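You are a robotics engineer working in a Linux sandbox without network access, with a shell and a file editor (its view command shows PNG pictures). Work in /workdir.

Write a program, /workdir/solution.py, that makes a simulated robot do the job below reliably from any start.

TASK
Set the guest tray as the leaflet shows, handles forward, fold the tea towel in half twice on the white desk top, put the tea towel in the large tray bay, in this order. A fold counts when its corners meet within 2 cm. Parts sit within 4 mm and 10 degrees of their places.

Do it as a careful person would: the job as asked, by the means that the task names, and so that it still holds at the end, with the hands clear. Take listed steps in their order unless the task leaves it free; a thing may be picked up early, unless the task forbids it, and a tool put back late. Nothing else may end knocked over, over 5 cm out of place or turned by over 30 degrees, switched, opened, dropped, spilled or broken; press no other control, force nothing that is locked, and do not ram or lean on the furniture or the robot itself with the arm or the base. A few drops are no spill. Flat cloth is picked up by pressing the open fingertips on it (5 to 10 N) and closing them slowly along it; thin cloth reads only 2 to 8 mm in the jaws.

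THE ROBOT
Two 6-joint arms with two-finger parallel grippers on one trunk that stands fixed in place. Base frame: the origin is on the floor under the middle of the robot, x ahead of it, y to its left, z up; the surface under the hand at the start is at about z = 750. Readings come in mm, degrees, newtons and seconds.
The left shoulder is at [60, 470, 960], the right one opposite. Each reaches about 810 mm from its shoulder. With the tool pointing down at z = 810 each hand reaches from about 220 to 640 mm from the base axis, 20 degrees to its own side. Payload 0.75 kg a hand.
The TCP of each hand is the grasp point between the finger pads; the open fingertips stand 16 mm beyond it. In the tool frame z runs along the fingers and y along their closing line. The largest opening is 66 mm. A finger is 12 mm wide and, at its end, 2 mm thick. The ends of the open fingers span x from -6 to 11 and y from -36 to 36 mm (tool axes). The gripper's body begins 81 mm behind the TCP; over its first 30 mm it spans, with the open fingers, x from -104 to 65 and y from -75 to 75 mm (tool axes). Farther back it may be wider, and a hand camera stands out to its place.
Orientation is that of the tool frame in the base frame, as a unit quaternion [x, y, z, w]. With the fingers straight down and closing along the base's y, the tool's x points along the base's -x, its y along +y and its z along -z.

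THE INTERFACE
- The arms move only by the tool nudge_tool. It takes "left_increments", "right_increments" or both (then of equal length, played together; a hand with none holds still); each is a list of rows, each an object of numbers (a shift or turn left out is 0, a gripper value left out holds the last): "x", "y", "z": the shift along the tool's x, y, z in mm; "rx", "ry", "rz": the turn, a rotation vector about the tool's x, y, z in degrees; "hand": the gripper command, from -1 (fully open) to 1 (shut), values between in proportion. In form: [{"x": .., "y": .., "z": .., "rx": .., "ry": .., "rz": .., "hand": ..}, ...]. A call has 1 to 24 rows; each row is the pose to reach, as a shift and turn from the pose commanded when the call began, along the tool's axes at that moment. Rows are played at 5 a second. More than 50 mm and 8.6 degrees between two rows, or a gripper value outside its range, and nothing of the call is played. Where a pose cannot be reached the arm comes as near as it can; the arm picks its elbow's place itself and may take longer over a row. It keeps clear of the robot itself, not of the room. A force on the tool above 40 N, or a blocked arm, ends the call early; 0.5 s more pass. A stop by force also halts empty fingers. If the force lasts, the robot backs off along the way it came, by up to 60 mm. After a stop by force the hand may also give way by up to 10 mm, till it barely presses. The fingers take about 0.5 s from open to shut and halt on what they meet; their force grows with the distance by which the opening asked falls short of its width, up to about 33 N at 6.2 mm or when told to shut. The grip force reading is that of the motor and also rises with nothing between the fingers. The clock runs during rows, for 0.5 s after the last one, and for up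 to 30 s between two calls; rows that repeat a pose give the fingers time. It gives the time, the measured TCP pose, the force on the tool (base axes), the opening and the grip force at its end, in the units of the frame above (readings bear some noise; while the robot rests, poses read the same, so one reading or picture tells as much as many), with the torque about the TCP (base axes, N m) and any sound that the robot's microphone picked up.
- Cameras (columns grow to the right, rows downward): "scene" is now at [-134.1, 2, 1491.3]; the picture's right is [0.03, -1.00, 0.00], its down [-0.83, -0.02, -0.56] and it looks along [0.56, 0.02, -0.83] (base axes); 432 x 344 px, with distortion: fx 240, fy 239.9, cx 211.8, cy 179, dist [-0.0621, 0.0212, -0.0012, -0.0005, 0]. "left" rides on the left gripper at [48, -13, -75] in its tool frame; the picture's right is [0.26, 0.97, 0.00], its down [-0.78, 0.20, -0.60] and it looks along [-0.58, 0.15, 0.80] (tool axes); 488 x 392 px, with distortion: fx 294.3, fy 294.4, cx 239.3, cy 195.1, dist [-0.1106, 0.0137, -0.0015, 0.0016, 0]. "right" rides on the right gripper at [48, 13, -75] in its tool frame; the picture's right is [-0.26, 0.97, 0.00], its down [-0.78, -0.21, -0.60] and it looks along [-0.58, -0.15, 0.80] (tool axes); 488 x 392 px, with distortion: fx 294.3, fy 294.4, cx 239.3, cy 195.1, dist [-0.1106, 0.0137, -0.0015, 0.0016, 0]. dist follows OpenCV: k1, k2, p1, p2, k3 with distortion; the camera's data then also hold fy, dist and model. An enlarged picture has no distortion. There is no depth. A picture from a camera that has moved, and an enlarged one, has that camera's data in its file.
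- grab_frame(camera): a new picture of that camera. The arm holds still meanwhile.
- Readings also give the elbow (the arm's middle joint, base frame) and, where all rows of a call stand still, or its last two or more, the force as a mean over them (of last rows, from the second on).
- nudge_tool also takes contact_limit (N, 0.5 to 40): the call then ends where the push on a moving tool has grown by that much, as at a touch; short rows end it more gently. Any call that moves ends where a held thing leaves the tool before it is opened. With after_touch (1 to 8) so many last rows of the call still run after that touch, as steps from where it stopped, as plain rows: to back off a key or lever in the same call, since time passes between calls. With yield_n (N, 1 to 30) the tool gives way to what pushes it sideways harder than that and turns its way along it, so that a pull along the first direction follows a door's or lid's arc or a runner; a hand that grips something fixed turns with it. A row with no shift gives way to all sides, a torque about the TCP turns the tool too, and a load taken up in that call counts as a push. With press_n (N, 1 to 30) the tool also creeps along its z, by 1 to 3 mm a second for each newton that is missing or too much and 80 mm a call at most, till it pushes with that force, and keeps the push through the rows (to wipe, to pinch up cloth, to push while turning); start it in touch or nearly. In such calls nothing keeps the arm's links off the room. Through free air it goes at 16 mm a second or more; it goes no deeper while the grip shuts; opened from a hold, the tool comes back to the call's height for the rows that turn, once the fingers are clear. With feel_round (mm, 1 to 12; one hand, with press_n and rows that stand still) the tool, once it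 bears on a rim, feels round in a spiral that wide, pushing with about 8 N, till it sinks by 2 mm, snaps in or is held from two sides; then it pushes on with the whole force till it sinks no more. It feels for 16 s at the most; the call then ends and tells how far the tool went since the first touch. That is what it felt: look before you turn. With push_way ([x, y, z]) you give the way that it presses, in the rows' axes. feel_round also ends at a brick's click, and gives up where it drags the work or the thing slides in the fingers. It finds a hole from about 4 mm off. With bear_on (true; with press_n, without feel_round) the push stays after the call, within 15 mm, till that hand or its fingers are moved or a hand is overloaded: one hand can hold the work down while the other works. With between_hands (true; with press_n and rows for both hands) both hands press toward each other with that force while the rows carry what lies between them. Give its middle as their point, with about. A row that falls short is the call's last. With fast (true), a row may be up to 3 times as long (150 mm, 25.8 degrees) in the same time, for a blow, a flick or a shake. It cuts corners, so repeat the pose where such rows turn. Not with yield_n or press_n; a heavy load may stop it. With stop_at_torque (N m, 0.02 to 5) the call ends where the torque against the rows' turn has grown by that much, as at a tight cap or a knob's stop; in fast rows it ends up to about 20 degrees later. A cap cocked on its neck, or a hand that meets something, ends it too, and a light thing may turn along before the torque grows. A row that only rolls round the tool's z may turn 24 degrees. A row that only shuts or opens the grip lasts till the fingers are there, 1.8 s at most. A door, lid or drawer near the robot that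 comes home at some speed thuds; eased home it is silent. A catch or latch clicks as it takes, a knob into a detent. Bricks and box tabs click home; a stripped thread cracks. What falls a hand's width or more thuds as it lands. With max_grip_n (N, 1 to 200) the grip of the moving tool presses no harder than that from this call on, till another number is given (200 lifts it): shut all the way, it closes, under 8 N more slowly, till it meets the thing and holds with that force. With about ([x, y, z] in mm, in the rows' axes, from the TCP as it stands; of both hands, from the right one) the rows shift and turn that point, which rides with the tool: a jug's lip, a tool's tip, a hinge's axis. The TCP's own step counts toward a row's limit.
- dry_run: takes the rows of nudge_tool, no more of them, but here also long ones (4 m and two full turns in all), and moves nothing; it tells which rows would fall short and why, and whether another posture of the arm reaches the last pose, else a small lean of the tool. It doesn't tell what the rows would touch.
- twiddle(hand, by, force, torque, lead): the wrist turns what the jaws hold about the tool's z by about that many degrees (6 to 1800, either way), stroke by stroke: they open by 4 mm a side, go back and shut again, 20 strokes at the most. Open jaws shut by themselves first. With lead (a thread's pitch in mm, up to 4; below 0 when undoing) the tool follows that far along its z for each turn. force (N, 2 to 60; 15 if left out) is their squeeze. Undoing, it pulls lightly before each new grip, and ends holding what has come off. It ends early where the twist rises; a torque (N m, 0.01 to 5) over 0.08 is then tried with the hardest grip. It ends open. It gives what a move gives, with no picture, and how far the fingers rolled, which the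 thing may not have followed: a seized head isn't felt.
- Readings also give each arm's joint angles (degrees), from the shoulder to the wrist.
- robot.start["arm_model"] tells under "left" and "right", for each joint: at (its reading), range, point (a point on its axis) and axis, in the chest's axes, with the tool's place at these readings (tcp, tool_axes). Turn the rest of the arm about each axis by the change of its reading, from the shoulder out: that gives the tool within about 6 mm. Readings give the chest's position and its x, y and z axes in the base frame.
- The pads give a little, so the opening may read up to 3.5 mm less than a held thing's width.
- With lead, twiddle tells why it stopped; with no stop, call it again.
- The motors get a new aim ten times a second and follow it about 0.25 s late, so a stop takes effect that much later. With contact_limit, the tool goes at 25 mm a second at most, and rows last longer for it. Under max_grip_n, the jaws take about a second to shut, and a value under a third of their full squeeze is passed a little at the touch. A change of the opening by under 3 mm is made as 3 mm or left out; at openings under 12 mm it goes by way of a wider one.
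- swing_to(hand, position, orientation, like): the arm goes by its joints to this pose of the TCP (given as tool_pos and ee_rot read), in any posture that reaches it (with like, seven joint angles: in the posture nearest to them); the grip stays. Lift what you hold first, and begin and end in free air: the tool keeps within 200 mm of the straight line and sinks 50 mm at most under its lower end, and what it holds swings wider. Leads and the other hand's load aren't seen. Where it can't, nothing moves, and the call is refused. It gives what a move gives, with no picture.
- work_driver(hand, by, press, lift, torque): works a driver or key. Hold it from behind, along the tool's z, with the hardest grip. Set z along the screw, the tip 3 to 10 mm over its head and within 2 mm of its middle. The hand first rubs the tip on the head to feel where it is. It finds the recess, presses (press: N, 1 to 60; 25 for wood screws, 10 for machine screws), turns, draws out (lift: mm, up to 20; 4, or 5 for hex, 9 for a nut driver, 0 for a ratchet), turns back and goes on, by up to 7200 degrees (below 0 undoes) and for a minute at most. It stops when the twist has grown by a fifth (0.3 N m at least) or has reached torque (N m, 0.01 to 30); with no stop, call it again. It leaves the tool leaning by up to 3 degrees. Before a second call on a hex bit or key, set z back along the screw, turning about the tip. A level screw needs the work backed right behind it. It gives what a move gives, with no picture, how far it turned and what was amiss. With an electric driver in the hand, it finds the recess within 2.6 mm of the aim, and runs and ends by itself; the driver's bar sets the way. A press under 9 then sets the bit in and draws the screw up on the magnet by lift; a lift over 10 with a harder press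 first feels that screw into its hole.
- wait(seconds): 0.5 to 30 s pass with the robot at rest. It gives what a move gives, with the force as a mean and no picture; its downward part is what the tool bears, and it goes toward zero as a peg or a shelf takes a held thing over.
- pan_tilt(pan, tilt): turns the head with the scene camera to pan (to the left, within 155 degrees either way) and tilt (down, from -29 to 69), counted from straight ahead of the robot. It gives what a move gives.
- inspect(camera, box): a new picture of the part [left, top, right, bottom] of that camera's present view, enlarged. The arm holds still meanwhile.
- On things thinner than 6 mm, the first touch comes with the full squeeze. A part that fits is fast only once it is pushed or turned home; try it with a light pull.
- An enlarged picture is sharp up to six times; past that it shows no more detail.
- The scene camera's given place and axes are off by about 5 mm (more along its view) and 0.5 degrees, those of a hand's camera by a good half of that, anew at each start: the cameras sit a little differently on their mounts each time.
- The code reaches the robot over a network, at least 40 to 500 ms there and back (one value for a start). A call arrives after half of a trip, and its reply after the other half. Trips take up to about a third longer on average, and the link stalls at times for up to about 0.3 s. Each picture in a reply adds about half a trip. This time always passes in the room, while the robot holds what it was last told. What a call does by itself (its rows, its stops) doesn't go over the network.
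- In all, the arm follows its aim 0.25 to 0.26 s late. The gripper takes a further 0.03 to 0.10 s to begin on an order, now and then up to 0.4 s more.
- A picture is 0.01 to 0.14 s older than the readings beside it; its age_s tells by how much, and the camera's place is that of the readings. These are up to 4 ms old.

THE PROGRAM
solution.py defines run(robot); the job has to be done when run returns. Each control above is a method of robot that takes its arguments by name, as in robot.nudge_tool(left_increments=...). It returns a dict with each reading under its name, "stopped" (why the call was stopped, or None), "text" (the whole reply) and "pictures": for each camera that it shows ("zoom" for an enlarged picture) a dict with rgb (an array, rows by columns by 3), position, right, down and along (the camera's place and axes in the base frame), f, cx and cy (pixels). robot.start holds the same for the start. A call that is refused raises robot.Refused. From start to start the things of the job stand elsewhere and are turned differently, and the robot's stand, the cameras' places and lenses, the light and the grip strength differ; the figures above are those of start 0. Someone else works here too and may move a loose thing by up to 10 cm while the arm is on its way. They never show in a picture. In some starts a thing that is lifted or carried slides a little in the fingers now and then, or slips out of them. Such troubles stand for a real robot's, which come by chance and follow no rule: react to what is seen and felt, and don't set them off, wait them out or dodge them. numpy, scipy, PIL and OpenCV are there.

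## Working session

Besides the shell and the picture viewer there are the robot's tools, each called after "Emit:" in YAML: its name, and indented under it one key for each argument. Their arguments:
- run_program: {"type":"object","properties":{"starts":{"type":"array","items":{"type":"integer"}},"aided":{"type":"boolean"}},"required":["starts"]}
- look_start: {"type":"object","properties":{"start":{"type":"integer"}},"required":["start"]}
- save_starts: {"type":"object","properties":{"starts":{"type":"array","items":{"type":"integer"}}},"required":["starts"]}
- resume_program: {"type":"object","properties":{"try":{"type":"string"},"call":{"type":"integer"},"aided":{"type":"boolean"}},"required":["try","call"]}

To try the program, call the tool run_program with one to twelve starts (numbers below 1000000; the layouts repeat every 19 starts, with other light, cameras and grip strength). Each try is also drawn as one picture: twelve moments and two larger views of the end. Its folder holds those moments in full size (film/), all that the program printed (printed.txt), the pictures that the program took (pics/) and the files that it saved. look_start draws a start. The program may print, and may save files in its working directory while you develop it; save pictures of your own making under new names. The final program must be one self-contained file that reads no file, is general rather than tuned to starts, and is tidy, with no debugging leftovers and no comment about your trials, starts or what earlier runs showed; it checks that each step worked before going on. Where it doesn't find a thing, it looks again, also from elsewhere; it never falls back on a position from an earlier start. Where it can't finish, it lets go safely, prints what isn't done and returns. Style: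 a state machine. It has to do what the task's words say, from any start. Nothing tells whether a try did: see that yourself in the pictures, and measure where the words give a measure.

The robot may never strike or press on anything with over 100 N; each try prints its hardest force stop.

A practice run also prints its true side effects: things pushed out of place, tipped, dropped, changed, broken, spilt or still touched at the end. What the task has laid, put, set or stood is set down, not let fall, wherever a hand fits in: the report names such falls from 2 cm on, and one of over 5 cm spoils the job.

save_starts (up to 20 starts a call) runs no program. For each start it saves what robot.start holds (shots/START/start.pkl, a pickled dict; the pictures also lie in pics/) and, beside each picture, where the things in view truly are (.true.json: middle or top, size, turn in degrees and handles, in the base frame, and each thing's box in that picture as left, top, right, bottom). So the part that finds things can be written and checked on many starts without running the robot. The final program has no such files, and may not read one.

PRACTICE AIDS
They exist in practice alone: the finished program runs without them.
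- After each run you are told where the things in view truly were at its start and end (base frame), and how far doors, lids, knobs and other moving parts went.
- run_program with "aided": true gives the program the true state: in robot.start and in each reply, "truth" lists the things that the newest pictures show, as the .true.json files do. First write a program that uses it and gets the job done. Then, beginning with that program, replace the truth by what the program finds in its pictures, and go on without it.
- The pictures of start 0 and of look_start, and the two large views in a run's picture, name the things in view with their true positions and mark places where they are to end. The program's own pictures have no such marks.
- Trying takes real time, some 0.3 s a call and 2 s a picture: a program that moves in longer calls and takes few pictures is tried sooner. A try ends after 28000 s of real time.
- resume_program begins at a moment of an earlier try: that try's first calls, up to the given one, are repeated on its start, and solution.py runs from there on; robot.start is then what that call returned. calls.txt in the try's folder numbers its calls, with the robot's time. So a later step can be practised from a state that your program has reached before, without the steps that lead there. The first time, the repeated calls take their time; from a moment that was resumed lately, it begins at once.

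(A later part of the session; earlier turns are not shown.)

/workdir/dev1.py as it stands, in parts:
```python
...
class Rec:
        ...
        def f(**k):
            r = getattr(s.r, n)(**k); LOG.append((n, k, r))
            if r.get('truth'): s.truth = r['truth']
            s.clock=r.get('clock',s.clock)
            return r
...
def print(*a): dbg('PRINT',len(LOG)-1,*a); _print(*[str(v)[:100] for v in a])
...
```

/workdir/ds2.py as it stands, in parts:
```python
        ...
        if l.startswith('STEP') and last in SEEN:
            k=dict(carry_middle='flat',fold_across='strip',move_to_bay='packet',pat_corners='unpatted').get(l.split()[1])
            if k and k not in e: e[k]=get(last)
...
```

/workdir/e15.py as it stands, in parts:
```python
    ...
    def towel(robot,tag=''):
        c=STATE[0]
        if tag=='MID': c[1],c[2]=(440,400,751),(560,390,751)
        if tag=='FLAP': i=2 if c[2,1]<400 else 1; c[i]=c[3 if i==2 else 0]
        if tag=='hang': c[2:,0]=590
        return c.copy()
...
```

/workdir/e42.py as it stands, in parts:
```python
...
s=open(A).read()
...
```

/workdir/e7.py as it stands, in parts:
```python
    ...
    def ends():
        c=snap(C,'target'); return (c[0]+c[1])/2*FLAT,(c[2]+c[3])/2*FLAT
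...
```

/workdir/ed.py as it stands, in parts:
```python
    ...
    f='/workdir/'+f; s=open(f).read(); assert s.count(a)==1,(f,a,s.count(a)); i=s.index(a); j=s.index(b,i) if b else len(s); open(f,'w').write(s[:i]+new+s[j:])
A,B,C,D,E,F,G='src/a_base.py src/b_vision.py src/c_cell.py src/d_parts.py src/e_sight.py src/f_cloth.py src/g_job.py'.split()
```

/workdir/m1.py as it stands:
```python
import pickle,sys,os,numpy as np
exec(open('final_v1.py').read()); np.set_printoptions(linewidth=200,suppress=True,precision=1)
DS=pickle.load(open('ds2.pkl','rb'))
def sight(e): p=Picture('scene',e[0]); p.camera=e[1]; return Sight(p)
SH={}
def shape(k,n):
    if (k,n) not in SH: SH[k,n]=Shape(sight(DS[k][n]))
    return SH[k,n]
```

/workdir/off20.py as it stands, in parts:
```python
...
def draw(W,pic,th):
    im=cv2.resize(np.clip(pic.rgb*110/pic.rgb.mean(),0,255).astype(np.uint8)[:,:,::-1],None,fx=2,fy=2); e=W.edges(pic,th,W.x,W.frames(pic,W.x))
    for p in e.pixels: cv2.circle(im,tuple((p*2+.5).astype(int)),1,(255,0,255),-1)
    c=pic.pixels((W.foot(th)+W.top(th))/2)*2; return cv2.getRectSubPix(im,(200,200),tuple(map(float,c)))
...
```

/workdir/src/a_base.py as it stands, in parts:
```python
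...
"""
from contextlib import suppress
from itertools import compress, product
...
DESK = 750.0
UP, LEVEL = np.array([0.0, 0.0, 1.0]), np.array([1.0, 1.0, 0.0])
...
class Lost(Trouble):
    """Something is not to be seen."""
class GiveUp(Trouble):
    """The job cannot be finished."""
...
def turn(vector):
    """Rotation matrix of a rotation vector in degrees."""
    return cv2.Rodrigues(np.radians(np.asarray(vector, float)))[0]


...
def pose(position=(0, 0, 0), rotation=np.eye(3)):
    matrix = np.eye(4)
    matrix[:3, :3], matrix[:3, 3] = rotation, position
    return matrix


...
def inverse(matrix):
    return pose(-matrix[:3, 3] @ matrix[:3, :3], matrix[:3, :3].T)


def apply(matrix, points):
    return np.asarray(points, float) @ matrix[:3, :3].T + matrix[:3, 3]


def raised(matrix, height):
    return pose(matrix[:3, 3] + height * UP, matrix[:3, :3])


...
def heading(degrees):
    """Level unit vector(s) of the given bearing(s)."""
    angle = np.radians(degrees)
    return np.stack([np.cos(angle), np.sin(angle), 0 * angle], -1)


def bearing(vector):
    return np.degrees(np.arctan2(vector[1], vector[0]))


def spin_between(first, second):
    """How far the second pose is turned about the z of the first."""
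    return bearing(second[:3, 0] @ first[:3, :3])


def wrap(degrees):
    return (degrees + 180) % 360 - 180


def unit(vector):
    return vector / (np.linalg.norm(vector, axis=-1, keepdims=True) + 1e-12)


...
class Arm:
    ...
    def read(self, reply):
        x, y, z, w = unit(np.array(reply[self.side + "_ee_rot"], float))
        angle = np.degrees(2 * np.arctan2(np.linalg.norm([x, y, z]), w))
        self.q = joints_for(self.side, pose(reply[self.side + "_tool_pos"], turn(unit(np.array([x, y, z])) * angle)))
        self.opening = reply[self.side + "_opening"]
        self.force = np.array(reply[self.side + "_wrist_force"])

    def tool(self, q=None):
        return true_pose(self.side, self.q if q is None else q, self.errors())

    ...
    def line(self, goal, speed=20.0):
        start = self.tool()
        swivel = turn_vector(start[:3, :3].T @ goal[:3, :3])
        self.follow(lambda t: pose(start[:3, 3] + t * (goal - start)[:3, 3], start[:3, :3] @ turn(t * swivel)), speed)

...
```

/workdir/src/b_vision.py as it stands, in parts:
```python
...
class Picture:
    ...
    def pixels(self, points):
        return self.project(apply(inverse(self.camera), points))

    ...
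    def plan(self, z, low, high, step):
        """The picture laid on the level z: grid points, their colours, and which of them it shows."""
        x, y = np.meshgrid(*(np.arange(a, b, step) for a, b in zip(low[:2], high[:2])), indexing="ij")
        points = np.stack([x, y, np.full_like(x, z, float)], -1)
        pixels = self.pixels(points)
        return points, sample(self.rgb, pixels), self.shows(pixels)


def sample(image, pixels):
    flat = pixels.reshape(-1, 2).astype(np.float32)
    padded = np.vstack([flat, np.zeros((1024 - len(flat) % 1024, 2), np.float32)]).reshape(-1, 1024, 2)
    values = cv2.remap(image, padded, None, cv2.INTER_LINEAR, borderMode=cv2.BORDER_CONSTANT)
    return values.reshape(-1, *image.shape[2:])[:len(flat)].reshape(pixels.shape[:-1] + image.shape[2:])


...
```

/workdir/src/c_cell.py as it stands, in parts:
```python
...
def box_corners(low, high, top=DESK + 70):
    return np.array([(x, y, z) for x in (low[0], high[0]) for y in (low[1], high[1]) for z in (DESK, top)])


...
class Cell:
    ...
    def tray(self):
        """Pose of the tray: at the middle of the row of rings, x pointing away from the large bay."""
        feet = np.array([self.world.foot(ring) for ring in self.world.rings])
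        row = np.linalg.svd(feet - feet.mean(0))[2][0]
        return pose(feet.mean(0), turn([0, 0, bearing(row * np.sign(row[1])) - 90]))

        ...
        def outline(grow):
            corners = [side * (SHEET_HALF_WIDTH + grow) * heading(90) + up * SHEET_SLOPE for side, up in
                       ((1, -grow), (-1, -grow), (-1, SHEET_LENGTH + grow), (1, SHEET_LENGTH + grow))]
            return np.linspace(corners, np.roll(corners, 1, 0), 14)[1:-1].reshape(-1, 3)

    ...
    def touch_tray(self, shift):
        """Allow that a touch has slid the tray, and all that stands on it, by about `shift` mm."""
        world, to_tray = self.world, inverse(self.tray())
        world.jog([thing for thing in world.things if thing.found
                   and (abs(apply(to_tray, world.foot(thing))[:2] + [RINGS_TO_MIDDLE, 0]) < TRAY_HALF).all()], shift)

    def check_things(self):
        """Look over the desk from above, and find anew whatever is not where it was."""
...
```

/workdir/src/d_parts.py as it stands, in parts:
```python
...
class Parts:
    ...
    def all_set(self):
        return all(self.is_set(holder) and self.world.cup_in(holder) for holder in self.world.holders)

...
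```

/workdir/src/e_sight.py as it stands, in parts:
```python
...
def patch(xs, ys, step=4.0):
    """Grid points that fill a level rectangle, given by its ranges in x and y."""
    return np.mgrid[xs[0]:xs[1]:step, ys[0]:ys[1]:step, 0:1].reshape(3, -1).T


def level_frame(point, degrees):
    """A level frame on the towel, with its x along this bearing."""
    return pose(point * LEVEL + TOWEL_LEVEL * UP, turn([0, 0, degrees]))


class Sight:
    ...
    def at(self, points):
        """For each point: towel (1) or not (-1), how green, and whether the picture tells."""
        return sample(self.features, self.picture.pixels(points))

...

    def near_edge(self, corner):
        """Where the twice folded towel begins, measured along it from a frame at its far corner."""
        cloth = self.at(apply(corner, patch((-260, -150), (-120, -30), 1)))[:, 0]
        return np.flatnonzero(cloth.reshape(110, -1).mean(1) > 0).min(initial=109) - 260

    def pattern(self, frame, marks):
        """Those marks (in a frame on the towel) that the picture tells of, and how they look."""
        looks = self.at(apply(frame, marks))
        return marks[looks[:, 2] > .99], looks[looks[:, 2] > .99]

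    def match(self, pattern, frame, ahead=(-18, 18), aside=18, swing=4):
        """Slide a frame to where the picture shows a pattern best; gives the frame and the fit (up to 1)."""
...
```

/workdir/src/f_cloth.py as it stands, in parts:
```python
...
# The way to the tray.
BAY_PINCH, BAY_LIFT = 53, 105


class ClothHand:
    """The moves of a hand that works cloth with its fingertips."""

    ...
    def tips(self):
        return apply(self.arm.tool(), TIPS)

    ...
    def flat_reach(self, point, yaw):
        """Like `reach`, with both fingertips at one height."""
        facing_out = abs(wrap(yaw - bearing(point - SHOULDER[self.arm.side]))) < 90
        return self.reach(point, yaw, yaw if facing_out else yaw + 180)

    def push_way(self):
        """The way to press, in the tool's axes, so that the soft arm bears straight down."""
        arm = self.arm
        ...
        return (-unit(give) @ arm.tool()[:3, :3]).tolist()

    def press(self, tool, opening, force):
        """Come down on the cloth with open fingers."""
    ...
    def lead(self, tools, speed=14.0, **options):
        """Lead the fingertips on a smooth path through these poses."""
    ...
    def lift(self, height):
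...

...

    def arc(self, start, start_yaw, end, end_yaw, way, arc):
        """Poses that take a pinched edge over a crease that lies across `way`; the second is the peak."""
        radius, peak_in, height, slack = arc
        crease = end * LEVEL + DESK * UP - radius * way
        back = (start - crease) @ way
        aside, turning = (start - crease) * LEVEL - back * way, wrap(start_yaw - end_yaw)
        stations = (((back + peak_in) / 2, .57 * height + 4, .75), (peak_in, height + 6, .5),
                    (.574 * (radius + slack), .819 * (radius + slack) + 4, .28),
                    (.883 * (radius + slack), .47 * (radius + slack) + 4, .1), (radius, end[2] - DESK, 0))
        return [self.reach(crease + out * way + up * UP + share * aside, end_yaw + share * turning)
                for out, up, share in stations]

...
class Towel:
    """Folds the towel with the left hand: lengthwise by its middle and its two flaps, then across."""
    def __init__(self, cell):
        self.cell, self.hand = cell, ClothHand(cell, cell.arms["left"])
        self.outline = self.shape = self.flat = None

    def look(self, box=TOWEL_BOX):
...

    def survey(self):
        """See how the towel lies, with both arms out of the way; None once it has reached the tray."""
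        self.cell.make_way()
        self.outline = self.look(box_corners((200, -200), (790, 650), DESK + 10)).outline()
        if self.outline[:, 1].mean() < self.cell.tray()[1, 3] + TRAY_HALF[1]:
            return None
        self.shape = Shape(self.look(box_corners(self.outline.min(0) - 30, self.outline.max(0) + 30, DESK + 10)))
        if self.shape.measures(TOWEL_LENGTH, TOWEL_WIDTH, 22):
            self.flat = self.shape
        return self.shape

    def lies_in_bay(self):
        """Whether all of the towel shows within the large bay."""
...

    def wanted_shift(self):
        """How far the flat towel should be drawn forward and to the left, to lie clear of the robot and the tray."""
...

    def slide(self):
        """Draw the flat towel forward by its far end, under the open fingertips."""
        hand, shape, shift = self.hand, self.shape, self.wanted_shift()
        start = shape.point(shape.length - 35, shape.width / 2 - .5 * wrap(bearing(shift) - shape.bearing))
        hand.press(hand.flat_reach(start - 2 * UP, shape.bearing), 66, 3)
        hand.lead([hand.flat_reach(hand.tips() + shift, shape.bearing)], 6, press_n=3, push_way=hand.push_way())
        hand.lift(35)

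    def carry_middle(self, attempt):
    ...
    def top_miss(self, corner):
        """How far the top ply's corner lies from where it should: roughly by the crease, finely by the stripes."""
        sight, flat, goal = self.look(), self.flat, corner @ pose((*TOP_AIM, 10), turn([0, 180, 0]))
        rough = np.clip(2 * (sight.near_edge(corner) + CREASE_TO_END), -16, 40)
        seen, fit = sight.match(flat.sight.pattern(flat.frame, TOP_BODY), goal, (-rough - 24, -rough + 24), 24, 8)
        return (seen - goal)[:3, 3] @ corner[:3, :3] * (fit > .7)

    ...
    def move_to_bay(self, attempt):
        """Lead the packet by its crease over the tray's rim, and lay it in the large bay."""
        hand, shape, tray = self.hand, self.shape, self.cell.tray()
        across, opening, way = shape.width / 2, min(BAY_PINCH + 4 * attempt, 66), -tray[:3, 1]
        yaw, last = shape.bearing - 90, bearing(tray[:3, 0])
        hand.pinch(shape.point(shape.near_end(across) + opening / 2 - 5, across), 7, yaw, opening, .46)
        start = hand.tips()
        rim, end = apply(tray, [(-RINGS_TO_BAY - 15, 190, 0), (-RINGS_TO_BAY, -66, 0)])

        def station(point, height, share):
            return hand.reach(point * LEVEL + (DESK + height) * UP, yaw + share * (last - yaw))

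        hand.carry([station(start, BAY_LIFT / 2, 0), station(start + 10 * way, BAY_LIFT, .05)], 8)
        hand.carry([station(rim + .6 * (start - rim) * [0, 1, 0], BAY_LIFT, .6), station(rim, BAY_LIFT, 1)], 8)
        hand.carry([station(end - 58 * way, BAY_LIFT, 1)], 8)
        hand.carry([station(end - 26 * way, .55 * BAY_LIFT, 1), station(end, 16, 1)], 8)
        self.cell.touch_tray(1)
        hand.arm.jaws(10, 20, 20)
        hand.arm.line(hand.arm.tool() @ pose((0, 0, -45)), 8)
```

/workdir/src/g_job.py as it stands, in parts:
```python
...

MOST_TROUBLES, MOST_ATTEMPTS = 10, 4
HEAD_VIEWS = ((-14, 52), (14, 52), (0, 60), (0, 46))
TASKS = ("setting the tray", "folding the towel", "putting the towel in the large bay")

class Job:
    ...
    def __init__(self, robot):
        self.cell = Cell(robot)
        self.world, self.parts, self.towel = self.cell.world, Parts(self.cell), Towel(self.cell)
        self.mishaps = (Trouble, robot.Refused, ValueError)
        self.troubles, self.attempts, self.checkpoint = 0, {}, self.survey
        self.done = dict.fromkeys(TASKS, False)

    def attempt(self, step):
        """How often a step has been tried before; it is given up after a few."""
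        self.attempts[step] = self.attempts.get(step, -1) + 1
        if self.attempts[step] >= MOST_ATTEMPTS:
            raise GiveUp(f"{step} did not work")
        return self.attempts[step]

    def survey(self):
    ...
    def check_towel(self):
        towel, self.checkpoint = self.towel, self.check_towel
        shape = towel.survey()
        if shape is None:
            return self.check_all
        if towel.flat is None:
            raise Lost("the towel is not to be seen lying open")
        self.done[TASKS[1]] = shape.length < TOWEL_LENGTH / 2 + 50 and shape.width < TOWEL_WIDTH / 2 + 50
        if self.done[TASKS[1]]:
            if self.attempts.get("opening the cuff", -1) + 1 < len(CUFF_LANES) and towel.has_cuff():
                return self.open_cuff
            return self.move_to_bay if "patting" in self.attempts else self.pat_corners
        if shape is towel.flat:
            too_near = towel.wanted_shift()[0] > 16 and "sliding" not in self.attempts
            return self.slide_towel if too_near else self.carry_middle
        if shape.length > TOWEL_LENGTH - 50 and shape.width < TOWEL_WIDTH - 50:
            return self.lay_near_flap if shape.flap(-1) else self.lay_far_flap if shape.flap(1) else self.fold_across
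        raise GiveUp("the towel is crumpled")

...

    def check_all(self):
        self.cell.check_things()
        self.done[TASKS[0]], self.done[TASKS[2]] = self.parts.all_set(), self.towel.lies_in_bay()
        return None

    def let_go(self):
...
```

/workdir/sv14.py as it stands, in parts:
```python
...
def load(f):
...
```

View /workdir/v/a.png

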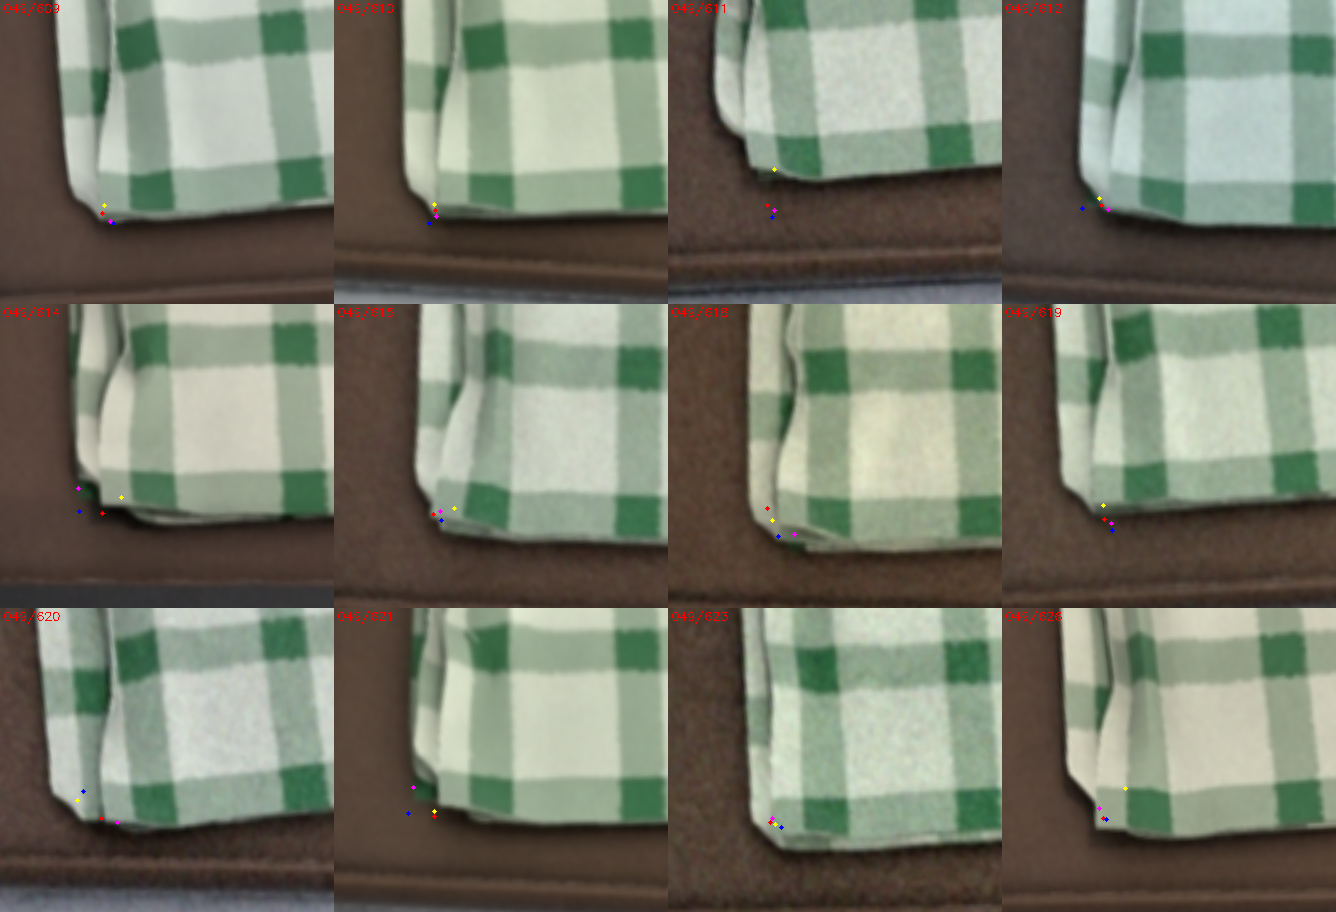

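```bash
cd /workdir && cat > m5.py <<'E'
exec(open('m1.py').read())
rows=[]
for k,e in DS.items():
  for n in ('bay',):
    if n not in e or 'flat' not in e or not e['tray']: continue
    flat=shape(k,'flat'); s=sight(e[n]); c=e[n][2]
    try: o=s.outline(np.array([200,-200.]),np.array([470,200.]))
    except Lost: print('lost',k); continue
    b=e['tray']['yaw']+180; f=level_frame(o[np.argmax(o@heading(b+45))],b)
    goal=raised(f,9)@pose((-8,0,0),turn([0,180,0]))
    top,fit=s.match(flat.sight.pattern(flat.frame,patch((14,100),(-100,-8),3)),goal,(-22,22),18,8)
    F=level_frame(top[:3,3],bearing(top[:3,0])+180); F[2,3]=761; R=F[:3,:3]
    pts=patch((-10,40),(-100,10),1); ft=s.at(apply(F,pts)).reshape(50,110,3); m=(ft[...,0]>0)|(ft[...,1]>.6)
    end=np.array([np.flatnonzero(col).max(initial=0)-10 for col in m.T])[::-1]
    lanes=[np.median(end[10+a:10+b]) for a,b in((2,8),(8,16),(16,30),(30,50),(60,95))]
    pts=patch((-240,-170),(-100,10),1); m=s.at(apply(F,pts)).reshape(70,110,3)[...,0]>0
    cr=np.array([np.flatnonzero(col).min(initial=69)-240 for col in m.T])[::-1]
    rows.append((k,fit*100,*((c[:3]-c[3])@R)[:,:2].ravel(),c[0,2]-c[3,2],*lanes,np.median(cr[18:30]),wrap(bearing(R[:,0])-b)))
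pickle.dump(rows,open('m5.pkl','wb'))
a=np.array([r[1:] for r in rows]); ok=(abs(a[:,1:7]).max(1)<27)&(a[:,0]>80); print(len(a),ok.sum())
print(np.round(np.corrcoef(a[ok].T)[1:7,8:]*100))
for r in sorted(rows,key=lambda r:r[2])[:24]: print(r[0],np.round(r[1:]).astype(int))
print(np.median(a[ok],0),a[ok].std(0))
E
OMP_NUM_THREADS=1 python3 m5.py
```

```text
92 88
[[-46. -58. -64. -62. -57. -80. -11.]
 [ 20.  34.  51.  47.  34.  33.  64.]
 [  1.   2.   1.   5.  -2. -38.  20.]
 [ 35.  41.  39.  37.  38.  26.  34.]
 [  6. -11. -30. -30. -26. -20. -21.]
 [ 38.  50.  55.  57.  50.  31.  49.]]
039/500 [  88  -44   -6  -42  -12   -4    1   49   15   16   18   18   15 -194    0]
042/555 [  89  -20   18  -15    9  -17    8   12    4   14   23   20   17 -194    3]
039/495 [  89  -16    7  -14    9    1   -2   12   18   21   21   20   20 -196   -1]
039/506 [  89  -15    3    4   -2   -1   11   18   19   24   24   25   22 -186    5]
038/473 [  82  -12   17    9    7    1    2   17   14   15   17   16   10 -199    6]
038/471 [  90  -11   13   -2    9  -11   17   18   14   18   20   21   19 -196    7]
040/516 [  89  -11    3   -9    2    0    0   18   12   14   13   15   14 -192    2]
049/621 [  89  -11    9   -9    1   -3   -4   14    5   12   12   13   11 -197    3]
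038/476 [  90   -9   14   -1   -3   -2    5   12    8   14   19   19   16 -194    8]
041/535 [  90   -9    9   -6   -1   -8    2   14   10   12   12   16   12 -198    4]
049/612 [  89   -9    8   -6   -2   -9    2   16   10   12   14   14   12 -197    3]
039/507 [  88   -9    7  -10   12    2   -1   13   12   15   15   14   13 -198    3]
040/526 [  88   -9   13   -1    8  -13   17   14   16   19   19   21   21 -190    3]
042/561 [  90   -9    7   -9   -7    1   -3   11   12   12   13   14   12 -198    4]
041/539 [  86   -9   -3    2   -6   -1   -2   18   15   18   20   22   23 -181   -4]
049/614 [  89   -9    8  -14   -3    0   -5   15    8   12   13   13   12 -196    2]
043/570 [  95   -8    9   -6    2   -9    5   12    8   12   13   14   11 -198    5]
043/576 [  89   -8   -1  -16   -9    4  -36   10   14   14   12   15   13 -199    1]
039/508 [  89   -7    8   -7    0   -9    5   14   10   11   13   14   12 -194    3]
040/520 [  88   -7    3  -12  -12    2   -9   13   10   13   12   14   10 -198    2]
038/469 [  88   -7    1   -8   -5    1   -3   14   10   11   12   12   11 -198    1]
041/540 [  91   -7    1  -12   -4   -4    2   17    9   12   11   11   12 -201    6]
041/547 [  90   -6    0   -8   -6    1   -5   12   11   10   11   12   11 -199   -1]
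049/620 [  88   -6   17    2    3  -10   14   13   12   18   19   19   17 -199    8]
[  89.3   -1.3    4.9   -0.2   -2.2   -0.9    0.    14.     7.5   11.    12.    13.2   12.  -201.5    2.9] [2.  6.  5.2 6.6 5.2 4.7 5.2 3.  3.4 3.5 3.5 3.2 3.2 4.7 2.2]
```

```bash
cd /workdir && cat > m6.py <<'E'
import pickle,numpy as np
np.set_printoptions(linewidth=200,suppress=True,precision=2)
rows=pickle.load(open('m5.pkl','rb')); a=np.array([r[1:] for r in rows]); names=np.array([r[0] for r in rows]); ok=(abs(a[:,1:7]).max(1)<27)&(a[:,0]>80); a=a[ok]; names=names[ok]
F=dict(over=a[:,10:12].mean(1)-12.5,crease=a[:,13]+201.5,angle=a[:,14]-3,notch=a[:,8]-7.5)
def fit(y,keys):
    X=np.c_[np.array([F[k] for k in keys]).T,np.ones(len(y))]; w=np.linalg.lstsq(X,y,rcond=None)[0]; print(keys,w,'sd %.1f -> %.1f'%(y.std(),(y-X@w).std())); return X@w
for keys in (['crease'],['crease','over'],['crease','over','angle','notch']): ax=fit(a[:,1],keys)
for keys in (['angle'],['angle','over'],['crease','over','angle','notch']): ay=fit(a[:,2],keys)
ax=fit(a[:,1],['crease','over']); ay=fit(a[:,2],['angle','over'])
rng=np.random.default_rng(0)
def gaps(d,N=200):
    c=np.zeros((N,len(a),4,3)); c[:,:,:3,:2]=a[:,1:7].reshape(-1,3,2); c[:,:,0,2]=a[:,7]-(abs(d).sum(1)>0); c[:,:,1,2]=1.5; c[:,:,2,2]=1.5
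    k=np.stack([rng.normal(1,.1,(N,len(a))),rng.normal(.55,.2,(N,len(a))),rng.normal(.35,.2,(N,len(a)))],-1); c[:,:,:3,:2]+=k[...,None]*d[:,None]
    D=c[:,:,:,None]-c[:,:,None]; return np.linalg.norm(D[...,:2],axis=-1).max((2,3)),np.linalg.norm(D,axis=-1).max((2,3))
def rep(n,d):
    g2,g3=gaps(d); print(n,'moved %d'%(abs(d).sum(1)>0).sum(),'planar mean %.1f >17 %.1f >20 %.1f | 3D mean %.1f >18 %.1f >20 %.1f'%(g2.mean(),(g2>17).mean()*100,(g2>20).mean()*100,g3.mean(),(g3>18).mean()*100,(g3>20).mean()*100)); return g3.mean(0)
rep('none',np.zeros((len(a),2)))
for tx,ty in ((0,0),(0,-3),(2,-3),(0,-6),(2,2)):
  for th in (0,7,10):
    d=np.c_[tx-ax,ty-ay]; d*=(np.linalg.norm(d,axis=1)>th)[:,None]; g=rep(f'est {tx},{ty} th{th}',d)
rep('oracle',np.c_[0-a[:,1],-3-a[:,2]]); rep('const',np.tile([1,-7],(len(a),1)))
g=rep('x',np.c_[0-ax,-3-ay])
for i in np.argsort(-g)[:10]: print(names[i],a[i,1:8].round(),np.round([ax[i],ay[i],g[i]]))
E
python3 m6.py
```

```text
['crease'] [-1.02 -1.07] sd 6.0 -> 3.6
['crease', 'over'] [-0.9  -0.22 -0.95] sd 6.0 -> 3.6
['crease', 'over', 'angle', 'notch'] [-0.96 -0.18 -0.23  0.09 -0.96] sd 6.0 -> 3.5
['angle'] [1.51 5.15] sd 5.2 -> 4.0
['angle', 'over'] [1.29 0.55 4.64] sd 5.2 -> 3.5
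['crease', 'over', 'angle', 'notch'] [ 0.21  0.48  1.34 -0.24  4.66] sd 5.2 -> 3.4
['crease', 'over'] [-0.9  -0.22 -0.95] sd 6.0 -> 3.6
['angle', 'over'] [1.29 0.55 4.64] sd 5.2 -> 3.5
none moved 0 planar mean 12.3 >17 17.0 >20 8.0 | 3D mean 17.5 >18 39.8 >20 26.1
est 0,0 th0 moved 88 planar mean 11.2 >17 12.6 >20 5.7 | 3D mean 15.2 >18 20.0 >20 9.9
est 0,0 th7 moved 31 planar mean 11.6 >17 11.9 >20 5.7 | 3D mean 16.3 >18 28.8 >20 15.6
est 0,0 th10 moved 16 planar mean 11.9 >17 13.5 >20 5.6 | 3D mean 16.8 >18 34.0 >20 18.8
est 0,-3 th0 moved 88 planar mean 11.8 >17 14.2 >20 6.8 | 3D mean 15.5 >18 22.9 >20 11.2
est 0,-3 th7 moved 67 planar mean 11.7 >17 14.3 >20 6.7 | 3D mean 15.8 >18 23.1 >20 13.3
est 0,-3 th10 moved 28 planar mean 11.9 >17 13.9 >20 6.4 | 3D mean 16.5 >18 30.2 >20 17.9
est 2,-3 th0 moved 88 planar mean 12.0 >17 15.1 >20 7.9 | 3D mean 15.7 >18 24.6 >20 11.9
est 2,-3 th7 moved 65 planar mean 11.9 >17 14.8 >20 6.9 | 3D mean 15.9 >18 24.5 >20 12.3
est 2,-3 th10 moved 32 planar mean 11.9 >17 13.8 >20 6.8 | 3D mean 16.4 >18 28.1 >20 15.9
est 0,-6 th0 moved 88 planar mean 12.9 >17 17.7 >20 9.7 | 3D mean 16.4 >18 29.3 >20 15.9
est 0,-6 th7 moved 84 planar mean 12.9 >17 17.9 >20 8.9 | 3D mean 16.4 >18 29.5 >20 15.3
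est 0,-6 th10 moved 60 planar mean 12.6 >17 17.5 >20 8.9 | 3D mean 16.5 >18 28.8 >20 16.2
est 2,2 th0 moved 88 planar mean 11.3 >17 12.2 >20 5.5 | 3D mean 15.5 >18 20.8 >20 9.9
est 2,2 th7 moved 30 planar mean 11.6 >17 12.2 >20 5.6 | 3D mean 16.4 >18 28.0 >20 14.5
est 2,2 th10 moved 17 planar mean 11.9 >17 13.2 >20 5.8 | 3D mean 16.7 >18 33.4 >20 18.1
oracle moved 88 planar mean 11.1 >17 11.5 >20 5.1 | 3D mean 14.9 >18 18.5 >20 8.8
const moved 88 planar mean 12.2 >17 16.7 >20 7.1 | 3D mean 16.1 >18 28.1 >20 16.6
x moved 88 planar mean 11.8 >17 14.3 >20 6.6 | 3D mean 15.5 >18 23.1 >20 11.0
038/480 [ -3.   6.  -1.   4. -26.   3.  24.] [-1.  6. 32.]
039/506 [-15.   3.   4.  -2.  -1.  11.  18.] [-17.  14.  25.]
038/473 [-12.  17.   9.   7.   1.   2.  17.] [-4. 11. 25.]
041/539 [-9. -3.  2. -6. -1. -2. 18.] [-21.   1.  23.]
038/471 [-11.  13.  -2.   9. -11.  17.  18.] [-8. 14. 22.]
040/526 [ -9.  13.  -1.   8. -13.  17.  14.] [-13.   8.  21.]
042/558 [  5.   9.  11.   1. -10.   2.   8.] [ 1.  9. 21.]
038/474 [-2.  8. 11.  3. -1. 11. 18.] [-7. 11. 21.]
049/620 [ -6.  17.   2.   3. -10.  14.  13.] [-5. 15. 21.]
049/611 [ -1.   5.  -2. -14.  -1.  -1.  16.] [ 1.  5. 21.]
```

```bash
cd /workdir && cat > m7.py <<'E'
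exec(open('m1.py').read())
ims=[]; S=.4
for k,e in list(DS.items())[-12:][:6]:
  for lo,hi,sg in((0,1,1),(3,2,-1)):
    pic=sight(e['strip']).picture; c=e['strip'][2]; m=c[lo]; u=unit((c[3]-c[0])*LEVEL); v=np.cross(UP,u)
    s,t=np.meshgrid(np.arange(45,-45,-S)+20*sg,np.arange(30,-70,-S),indexing='ij'); pts=m+s[...,None]*u+t[...,None]*v; pts[...,2]=753
    rgb=sample(pic.rgb,pic.pixels(pts)); im=np.clip(rgb*200/np.percentile(rgb,90),0,255).astype(np.uint8)[:,:,::-1].copy(); cv2.putText(im,f'{k} z{c[lo,2]-750:.0f},{c[hi,2]-750:.0f}',(3,12),0,.4,(0,0,255),1)
    eye=pic.camera[:3,3]
    for j in (lo,hi):
        p=c[j]; p=eye+(p-eye)*(753-eye[2])/(p[2]-eye[2])-m; cv2.circle(im,(int((30-p@v)/S),int((45+20*sg-p@u)/S)),2,((0,0,255),(0,255,255),(255,0,255),(255,0,0))[j],-1)
    ims.append(im)
cv2.imwrite('v/a.png',np.vstack([np.hstack(ims[1::2]),np.hstack(ims[::2])]))
for n in('strip','unpatted','packet','bay'):
    z=np.array([e[n][2][:,2]-(755 if n=='bay' else 750) for k,e in DS.items() if n in e and k>'042']); print(n,len(z),np.percentile(z,[10,50,90],0).T.tolist())
E
python3 m7.py
```

```text
strip 35 [[1.0, 2.0, 2.0], [8.4, 9.0, 11.0], [3.0, 8.0, 14.0], [1.0, 2.0, 2.0]]
unpatted 23 [[12.0, 16.0, 20.8], [1.0, 1.0, 5.0], [2.0, 3.0, 7.0], [1.0, 1.0, 1.0]]
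packet 35 [[7.800000000000001, 12.0, 14.600000000000001], [1.0, 1.0, 4.0], [2.0, 3.0, 5.0], [1.0, 1.0, 1.0]]
bay 35 [[11.0, 13.0, 16.6], [1.0, 2.0, 4.0], [2.0, 3.0, 6.0], [1.0, 1.0, 1.0]]
```

View /workdir/v/a.png

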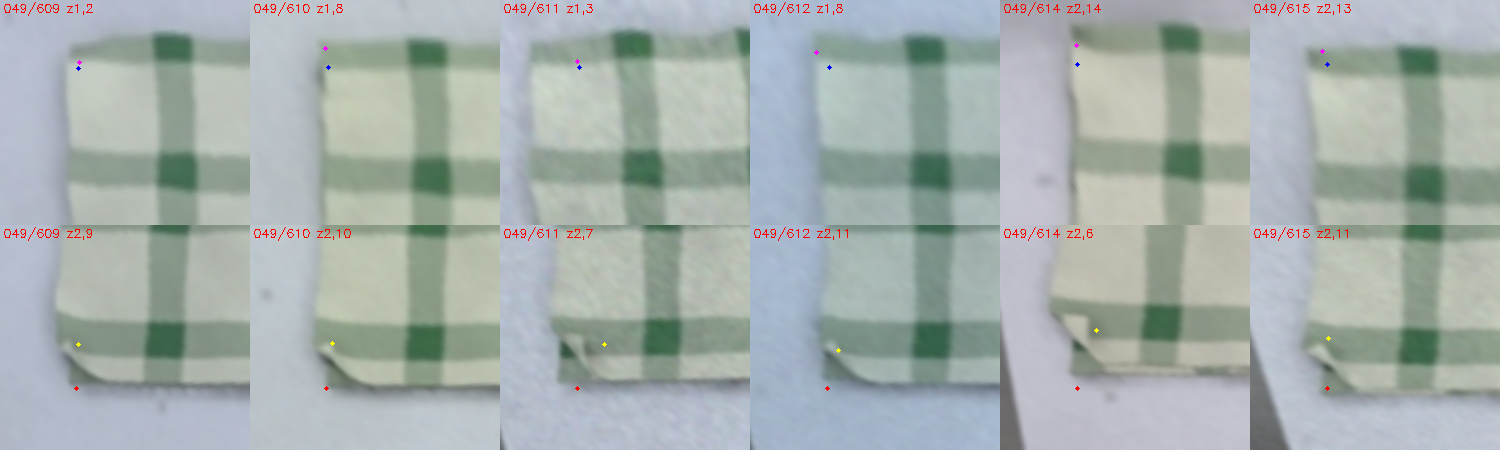

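```bash
cd /workdir && cp -r src src_v5 && cat ed.py | head -20 && python3 - <<'E'
import re
def sub(f,a,b):
    s=open(f).read(); assert s.count(a)==1,(f,a,s.count(a)); open(f,'w').write(s.replace(a,b))
E_,F,G='src/e_sight.py','src/f_cloth.py','src/g_job.py'
sub(E_,'''    def near_edge(self, corner):
        """Where the twice folded towel begins, measured along it from a frame at its far corner."""
        cloth = self.at(apply(corner, patch((-260, -150), (-120, -30), 1)))[:, 0]
        return np.flatnonzero(cloth.reshape(110, -1).mean(1) > 0).min(initial=109) - 260
''','''    def ends(self, corner, lane):
        """Where a lane of the twice folded towel begins and ends, measured from a frame at its far corner."""
        cloth = self.at(apply(corner, patch((-260, 40), lane, 1)))[:, 0]
        covered = np.flatnonzero(cloth.reshape(300, -1).mean(1) > 0) - 260
        return covered.min(initial=-150), covered.max(initial=0)
''')
sub(F,'sight.near_edge(corner)','sight.ends(corner, (-120, -30))[0]')
sub(F,'''BAY_PINCH, BAY_LIFT = 53, 105
''','''BAY_PINCH, BAY_LIFT = 53, 105
TOP_CORNER = patch((14, 100), (-100, -8), 3)
SQUARE_PACKET = (202, 12, -.5)  # with its corners together: top ply's length, next ply's overhang, and slant
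CREEP_LIMITS = (4, 12)  # creep of the top ply that calls for a first and a second stroke
''')
sub(F,'''    def arc(self, start''','''    def draw(self, point, shift, yaw, opening, force):
        """Draw the top ply along by the friction of the fingertips."""
        self.press(self.flat_reach(point, yaw), opening, force)
        self.lead([self.flat_reach(self.tips() + shift, yaw)], 6, press_n=force, push_way=self.push_way())
        self.lift(35)

    def arc(self, start''')
sub(F,'''        hand, shape, shift = self.hand, self.shape, self.wanted_shift()
''','''        shape, shift = self.shape, self.wanted_shift()
''')
sub(F,'''        hand.press(hand.flat_reach(start - 2 * UP, shape.bearing), 66, 3)
        hand.lead([hand.flat_reach(hand.tips() + shift, shape.bearing)], 6, press_n=3, push_way=hand.push_way())
        hand.lift(35)
''','''        self.hand.draw(start - 2 * UP, shift, shape.bearing, 66, 3)
''')
sub(F,'''        self.outline = self.shape = self.flat = None
''','''        self.view = self.outline = self.shape = self.flat = None
''')
sub(F,'''        self.outline = self.look(box_corners((200, -200), (790, 650), DESK + 10)).outline()
''','''        self.view = self.look(box_corners((200, -200), (790, 650), DESK + 10))
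        self.outline = self.view.outline()
''')
sub(F,'''        hand.arm.line(hand.arm.tool() @ pose((0, 0, -45)), 8)
''','''        hand.arm.line(hand.arm.tool() @ pose((0, 0, -45)), 8)

    def creep(self):
        """A frame at the top corner of the packet in the bay, and how far that corner has crept off the lowest."""
        along, flip = bearing(self.cell.tray()[:3, 1]), pose(rotation=turn([0, 180, 0]))
        guess = level_frame(self.outline[np.argmax(self.outline @ heading(along + 45))], along) @ pose((-8, 0, 9))
        top, fit = self.view.match(self.flat.sight.pattern(self.flat.frame, TOP_CORNER), guess @ flip, (-22, 22), 18, 8)
        corner = top @ flip
        crease, end = self.view.ends(corner, (-30, -10))
        longer, overhang, slant = np.array([-crease, end, spin_between(guess, corner)]) - SQUARE_PACKET
        return corner, np.array([longer, .55 * overhang + 1.3 * slant, 0]) * (fit > .8)

    def square_up(self):
        """Draw the top ply back over the lowest one; those between follow it part of the way."""
        corner, creep = self.creep()
        shift = corner[:3, :3] @ np.clip(-creep, (-12, -14, 0), (22, 6, 0))
        self.hand.draw(apply(corner, (-40, -22, -3)), shift, bearing(corner[:3, 0]) - 135, 0, 1)
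''')
sub(G,'''        self.troubles, self.attempts, self.checkpoint = 0, {}, self.survey''','''        self.troubles, self.attempts, self.checkpoint = 0, Counter(), self.survey''')
sub(G,'''        self.attempts[step] = self.attempts.get(step, -1) + 1
        if self.attempts[step] >= MOST_ATTEMPTS:
            raise GiveUp(f"{step} did not work")
        return self.attempts[step]
''','''        self.attempts[step] += 1
        if self.attempts[step] > MOST_ATTEMPTS:
            raise GiveUp(f"{step} did not work")
        return self.attempts[step] - 1
''')
sub(G,'''        if shape is None:
            return self.check_all
        if towel.flat is None:
            raise Lost("the towel is not to be seen lying open")
''','''        if towel.flat is None:
            raise Lost("the towel is not to be seen lying open")
        if shape is None:
            return self.check_bay
''')
sub(G,'''self.attempts.get("opening the cuff", -1) + 1 <''','''self.attempts["opening the cuff"] <''')
sub(G,'''if "patting" in self.attempts else''','''if self.attempts["patting"] else''')
sub(G,'''"sliding" not in self.attempts''','''not self.attempts["sliding"]''')
sub(G,'''    def check_all(self):
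        self.cell.check_things()
        self.done[TASKS[0]], self.done[TASKS[2]] = self.parts.all_set(), self.towel.lies_in_bay()
        return None
''','''    def check_bay(self):
        self.cell.check_things()
        self.done[TASKS[0]], self.done[TASKS[2]] = self.parts.all_set(), self.towel.lies_in_bay()
        if not self.done[TASKS[2]]:
            return None
        creep, strokes = np.linalg.norm(self.towel.creep()[1]), self.attempts["squaring up"]
        self.done[TASKS[1]] = creep < CORNER_GAP
        return self.square_up if strokes < len(CREEP_LIMITS) and creep > CREEP_LIMITS[strokes] else None

    def square_up(self):
        self.attempt("squaring up")
        self.towel.square_up()
        self.cell.touch_tray(1)
        return self.check_towel
''')
sub(G,'''MOST_TROUBLES, MOST_ATTEMPTS = 10, 4
''','''MOST_TROUBLES, MOST_ATTEMPTS = 10, 4
CORNER_GAP = 20
''')
sub('src/a_base.py','from contextlib','from collections import Counter\nfrom contextlib')
E
cat src/[a-z]_*.py > cand.py; awk 'length>120' cand.py; cat > m8.py <<'E'
exec(open('m1.py').read().replace('final_v1','cand'))
class C: pass
rows=[]
for k,e in DS.items():
  for n in ('bay','bay2'):
    if n not in e or 'flat' not in e or not e['tray']: continue
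    T=Towel.__new__(Towel); T.cell=C(); T.cell.tray=lambda:pose(rotation=turn([0,0,e['tray']['yaw']+90])); T.flat=shape(k,'flat'); T.view=sight(e[n]); T.outline=T.view.outline(np.array([200,-200.]),np.array([470,200.]))
    F,cr=T.creep(); c=e[n][2]; rows.append((k+n[3:].replace('2','b'),*((c[0]-c[3])@F[:3,:3])[:2],*cr[:2],*apply(inverse(F),c[0])[:2]))
for sel in (lambda k:k[-1]!='b' and k<'042',lambda k:k[-1]!='b' and '042'<k<'049',lambda k:k[-1]!='b' and k>'049',lambda k:k[-1]=='b'):
    a=np.array([r[1:] for r in rows if sel(r[0])]); a=a[abs(a[:,:2]).max(1)<35]; e=a[:,2:4]-a[:,:2]; print(len(a),'true',a[:,:2].mean(0),a[:,:2].std(0),'err',e.mean(0),e.std(0),'nofit',(a[:,2:4]==0).all(1).sum(),'c0 in frame',a[:,4:].mean(0),a[:,4:].std(0))
print([(r[0],*np.round(r[1:5]).astype(int).tolist()) for r in rows if r[0][-1]=='b'])
E
OMP_NUM_THREADS=1 python3 m8.py
```

```text
def sub(f,a,b):
    f='/workdir/'+f; s=open(f).read(); assert s.count(a)==1,(f,a,s.count(a)); open(f,'w').write(s.replace(a,b))
def between(f,a,b,new):
    f='/workdir/'+f; s=open(f).read(); assert s.count(a)==1,(f,a,s.count(a)); i=s.index(a); j=s.index(b,i) if b else len(s); open(f,'w').write(s[:i]+new+s[j:])
A,B,C,D,E,F,G='src/a_base.py src/b_vision.py src/c_cell.py src/d_parts.py src/e_sight.py src/f_cloth.py src/g_job.py'.split()
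54 true [-2.7  5.3] [5.6 5.3] err [ 5.5 -0.3] [16.1  3.8] nofit 0 c0 in frame [1.5 2.8] [3.4 3.3]
23 true [0.3 4.7] [7.  5.2] err [-0.2 -0.2] [3.8 3. ] nofit 0 c0 in frame [1.4 3.6] [3.1 3.3]
12 true [-2.7  5.9] [4.5 4.2] err [ 0.5 -0.4] [2.6 3.7] nofit 0 c0 in frame [2.5 0.9] [2.4 5.3]
12 true [19.9  2.4] [6.6 3.9] err [-10.7  -5. ] [3.6 4.2] nofit 0 c0 in frame [2.9 1.4] [2.2 5.5]
[('049/609b', 30, 0, 14, -3), ('049/610b', 19, 0, 9, -2), ('049/611b', 23, 3, 10, -4), ('049/612b', 5, 5, 2, 1), ('049/614b', 26, 4, 11, -5), ('049/615b', 11, 7, 5, -5), ('049/618b', 24, -1, 13, -1), ('049/619b', 22, -7, 9, -4), ('049/620b', 22, 8, 9, 6), ('049/621b', 18, 4, 10, -6), ('049/623b', 23, 2, 12, -3), ('049/626b', 15, 4, 6, -4)]
```

```bash
cd /workdir && cat >> m8.py <<'E'
print([(r[0],*np.round(r[1:5]).astype(int).tolist()) for r in rows if r[0][-1]!='b' and np.hypot(r[3]-r[1],r[4]-r[2])>8.5])
bad=[r[0] for r in rows if r[0][-1]!='b' and r[3]-r[1]>25][:4]; ims=[]
for k in bad:
    s=sight(DS[k]['bay']); p,rgb,_=s.picture.plan(757,(200,-200),(480,200),1); f=s.at(p); ims.append(np.vstack([np.clip(rgb*1.4,0,255)[::-1,::-1,::-1],np.dstack([(f[...,0]+1)*127]*3)[::-1,::-1]]))
if ims: cv2.imwrite('v/a.png',np.hstack(ims).astype(np.uint8))
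E
OMP_NUM_THREADS=1 python3 m8.py | tail -1
```

```text
[('037/459', 2, 6, 58, 7), ('037/466', 52, -10, 22, 2), ('037/467', -3, 12, 58, 3), ('038/473', -12, 17, -5, 11), ('039/495', -16, 7, -6, 4), ('039/500', -44, -6, -8, 3), ('039/506', -15, 3, -14, 14), ('040/516', -11, 3, 58, 3), ('040/517', -1, 14, 0, 4), ('040/528', -1, 4, 58, 2), ('041/534', 1, 48, -6, -5), ('041/540', -7, 1, -2, 9), ('041/542', 10, -5, 5, 2), ('042/555', -20, 18, -9, 11)]
```

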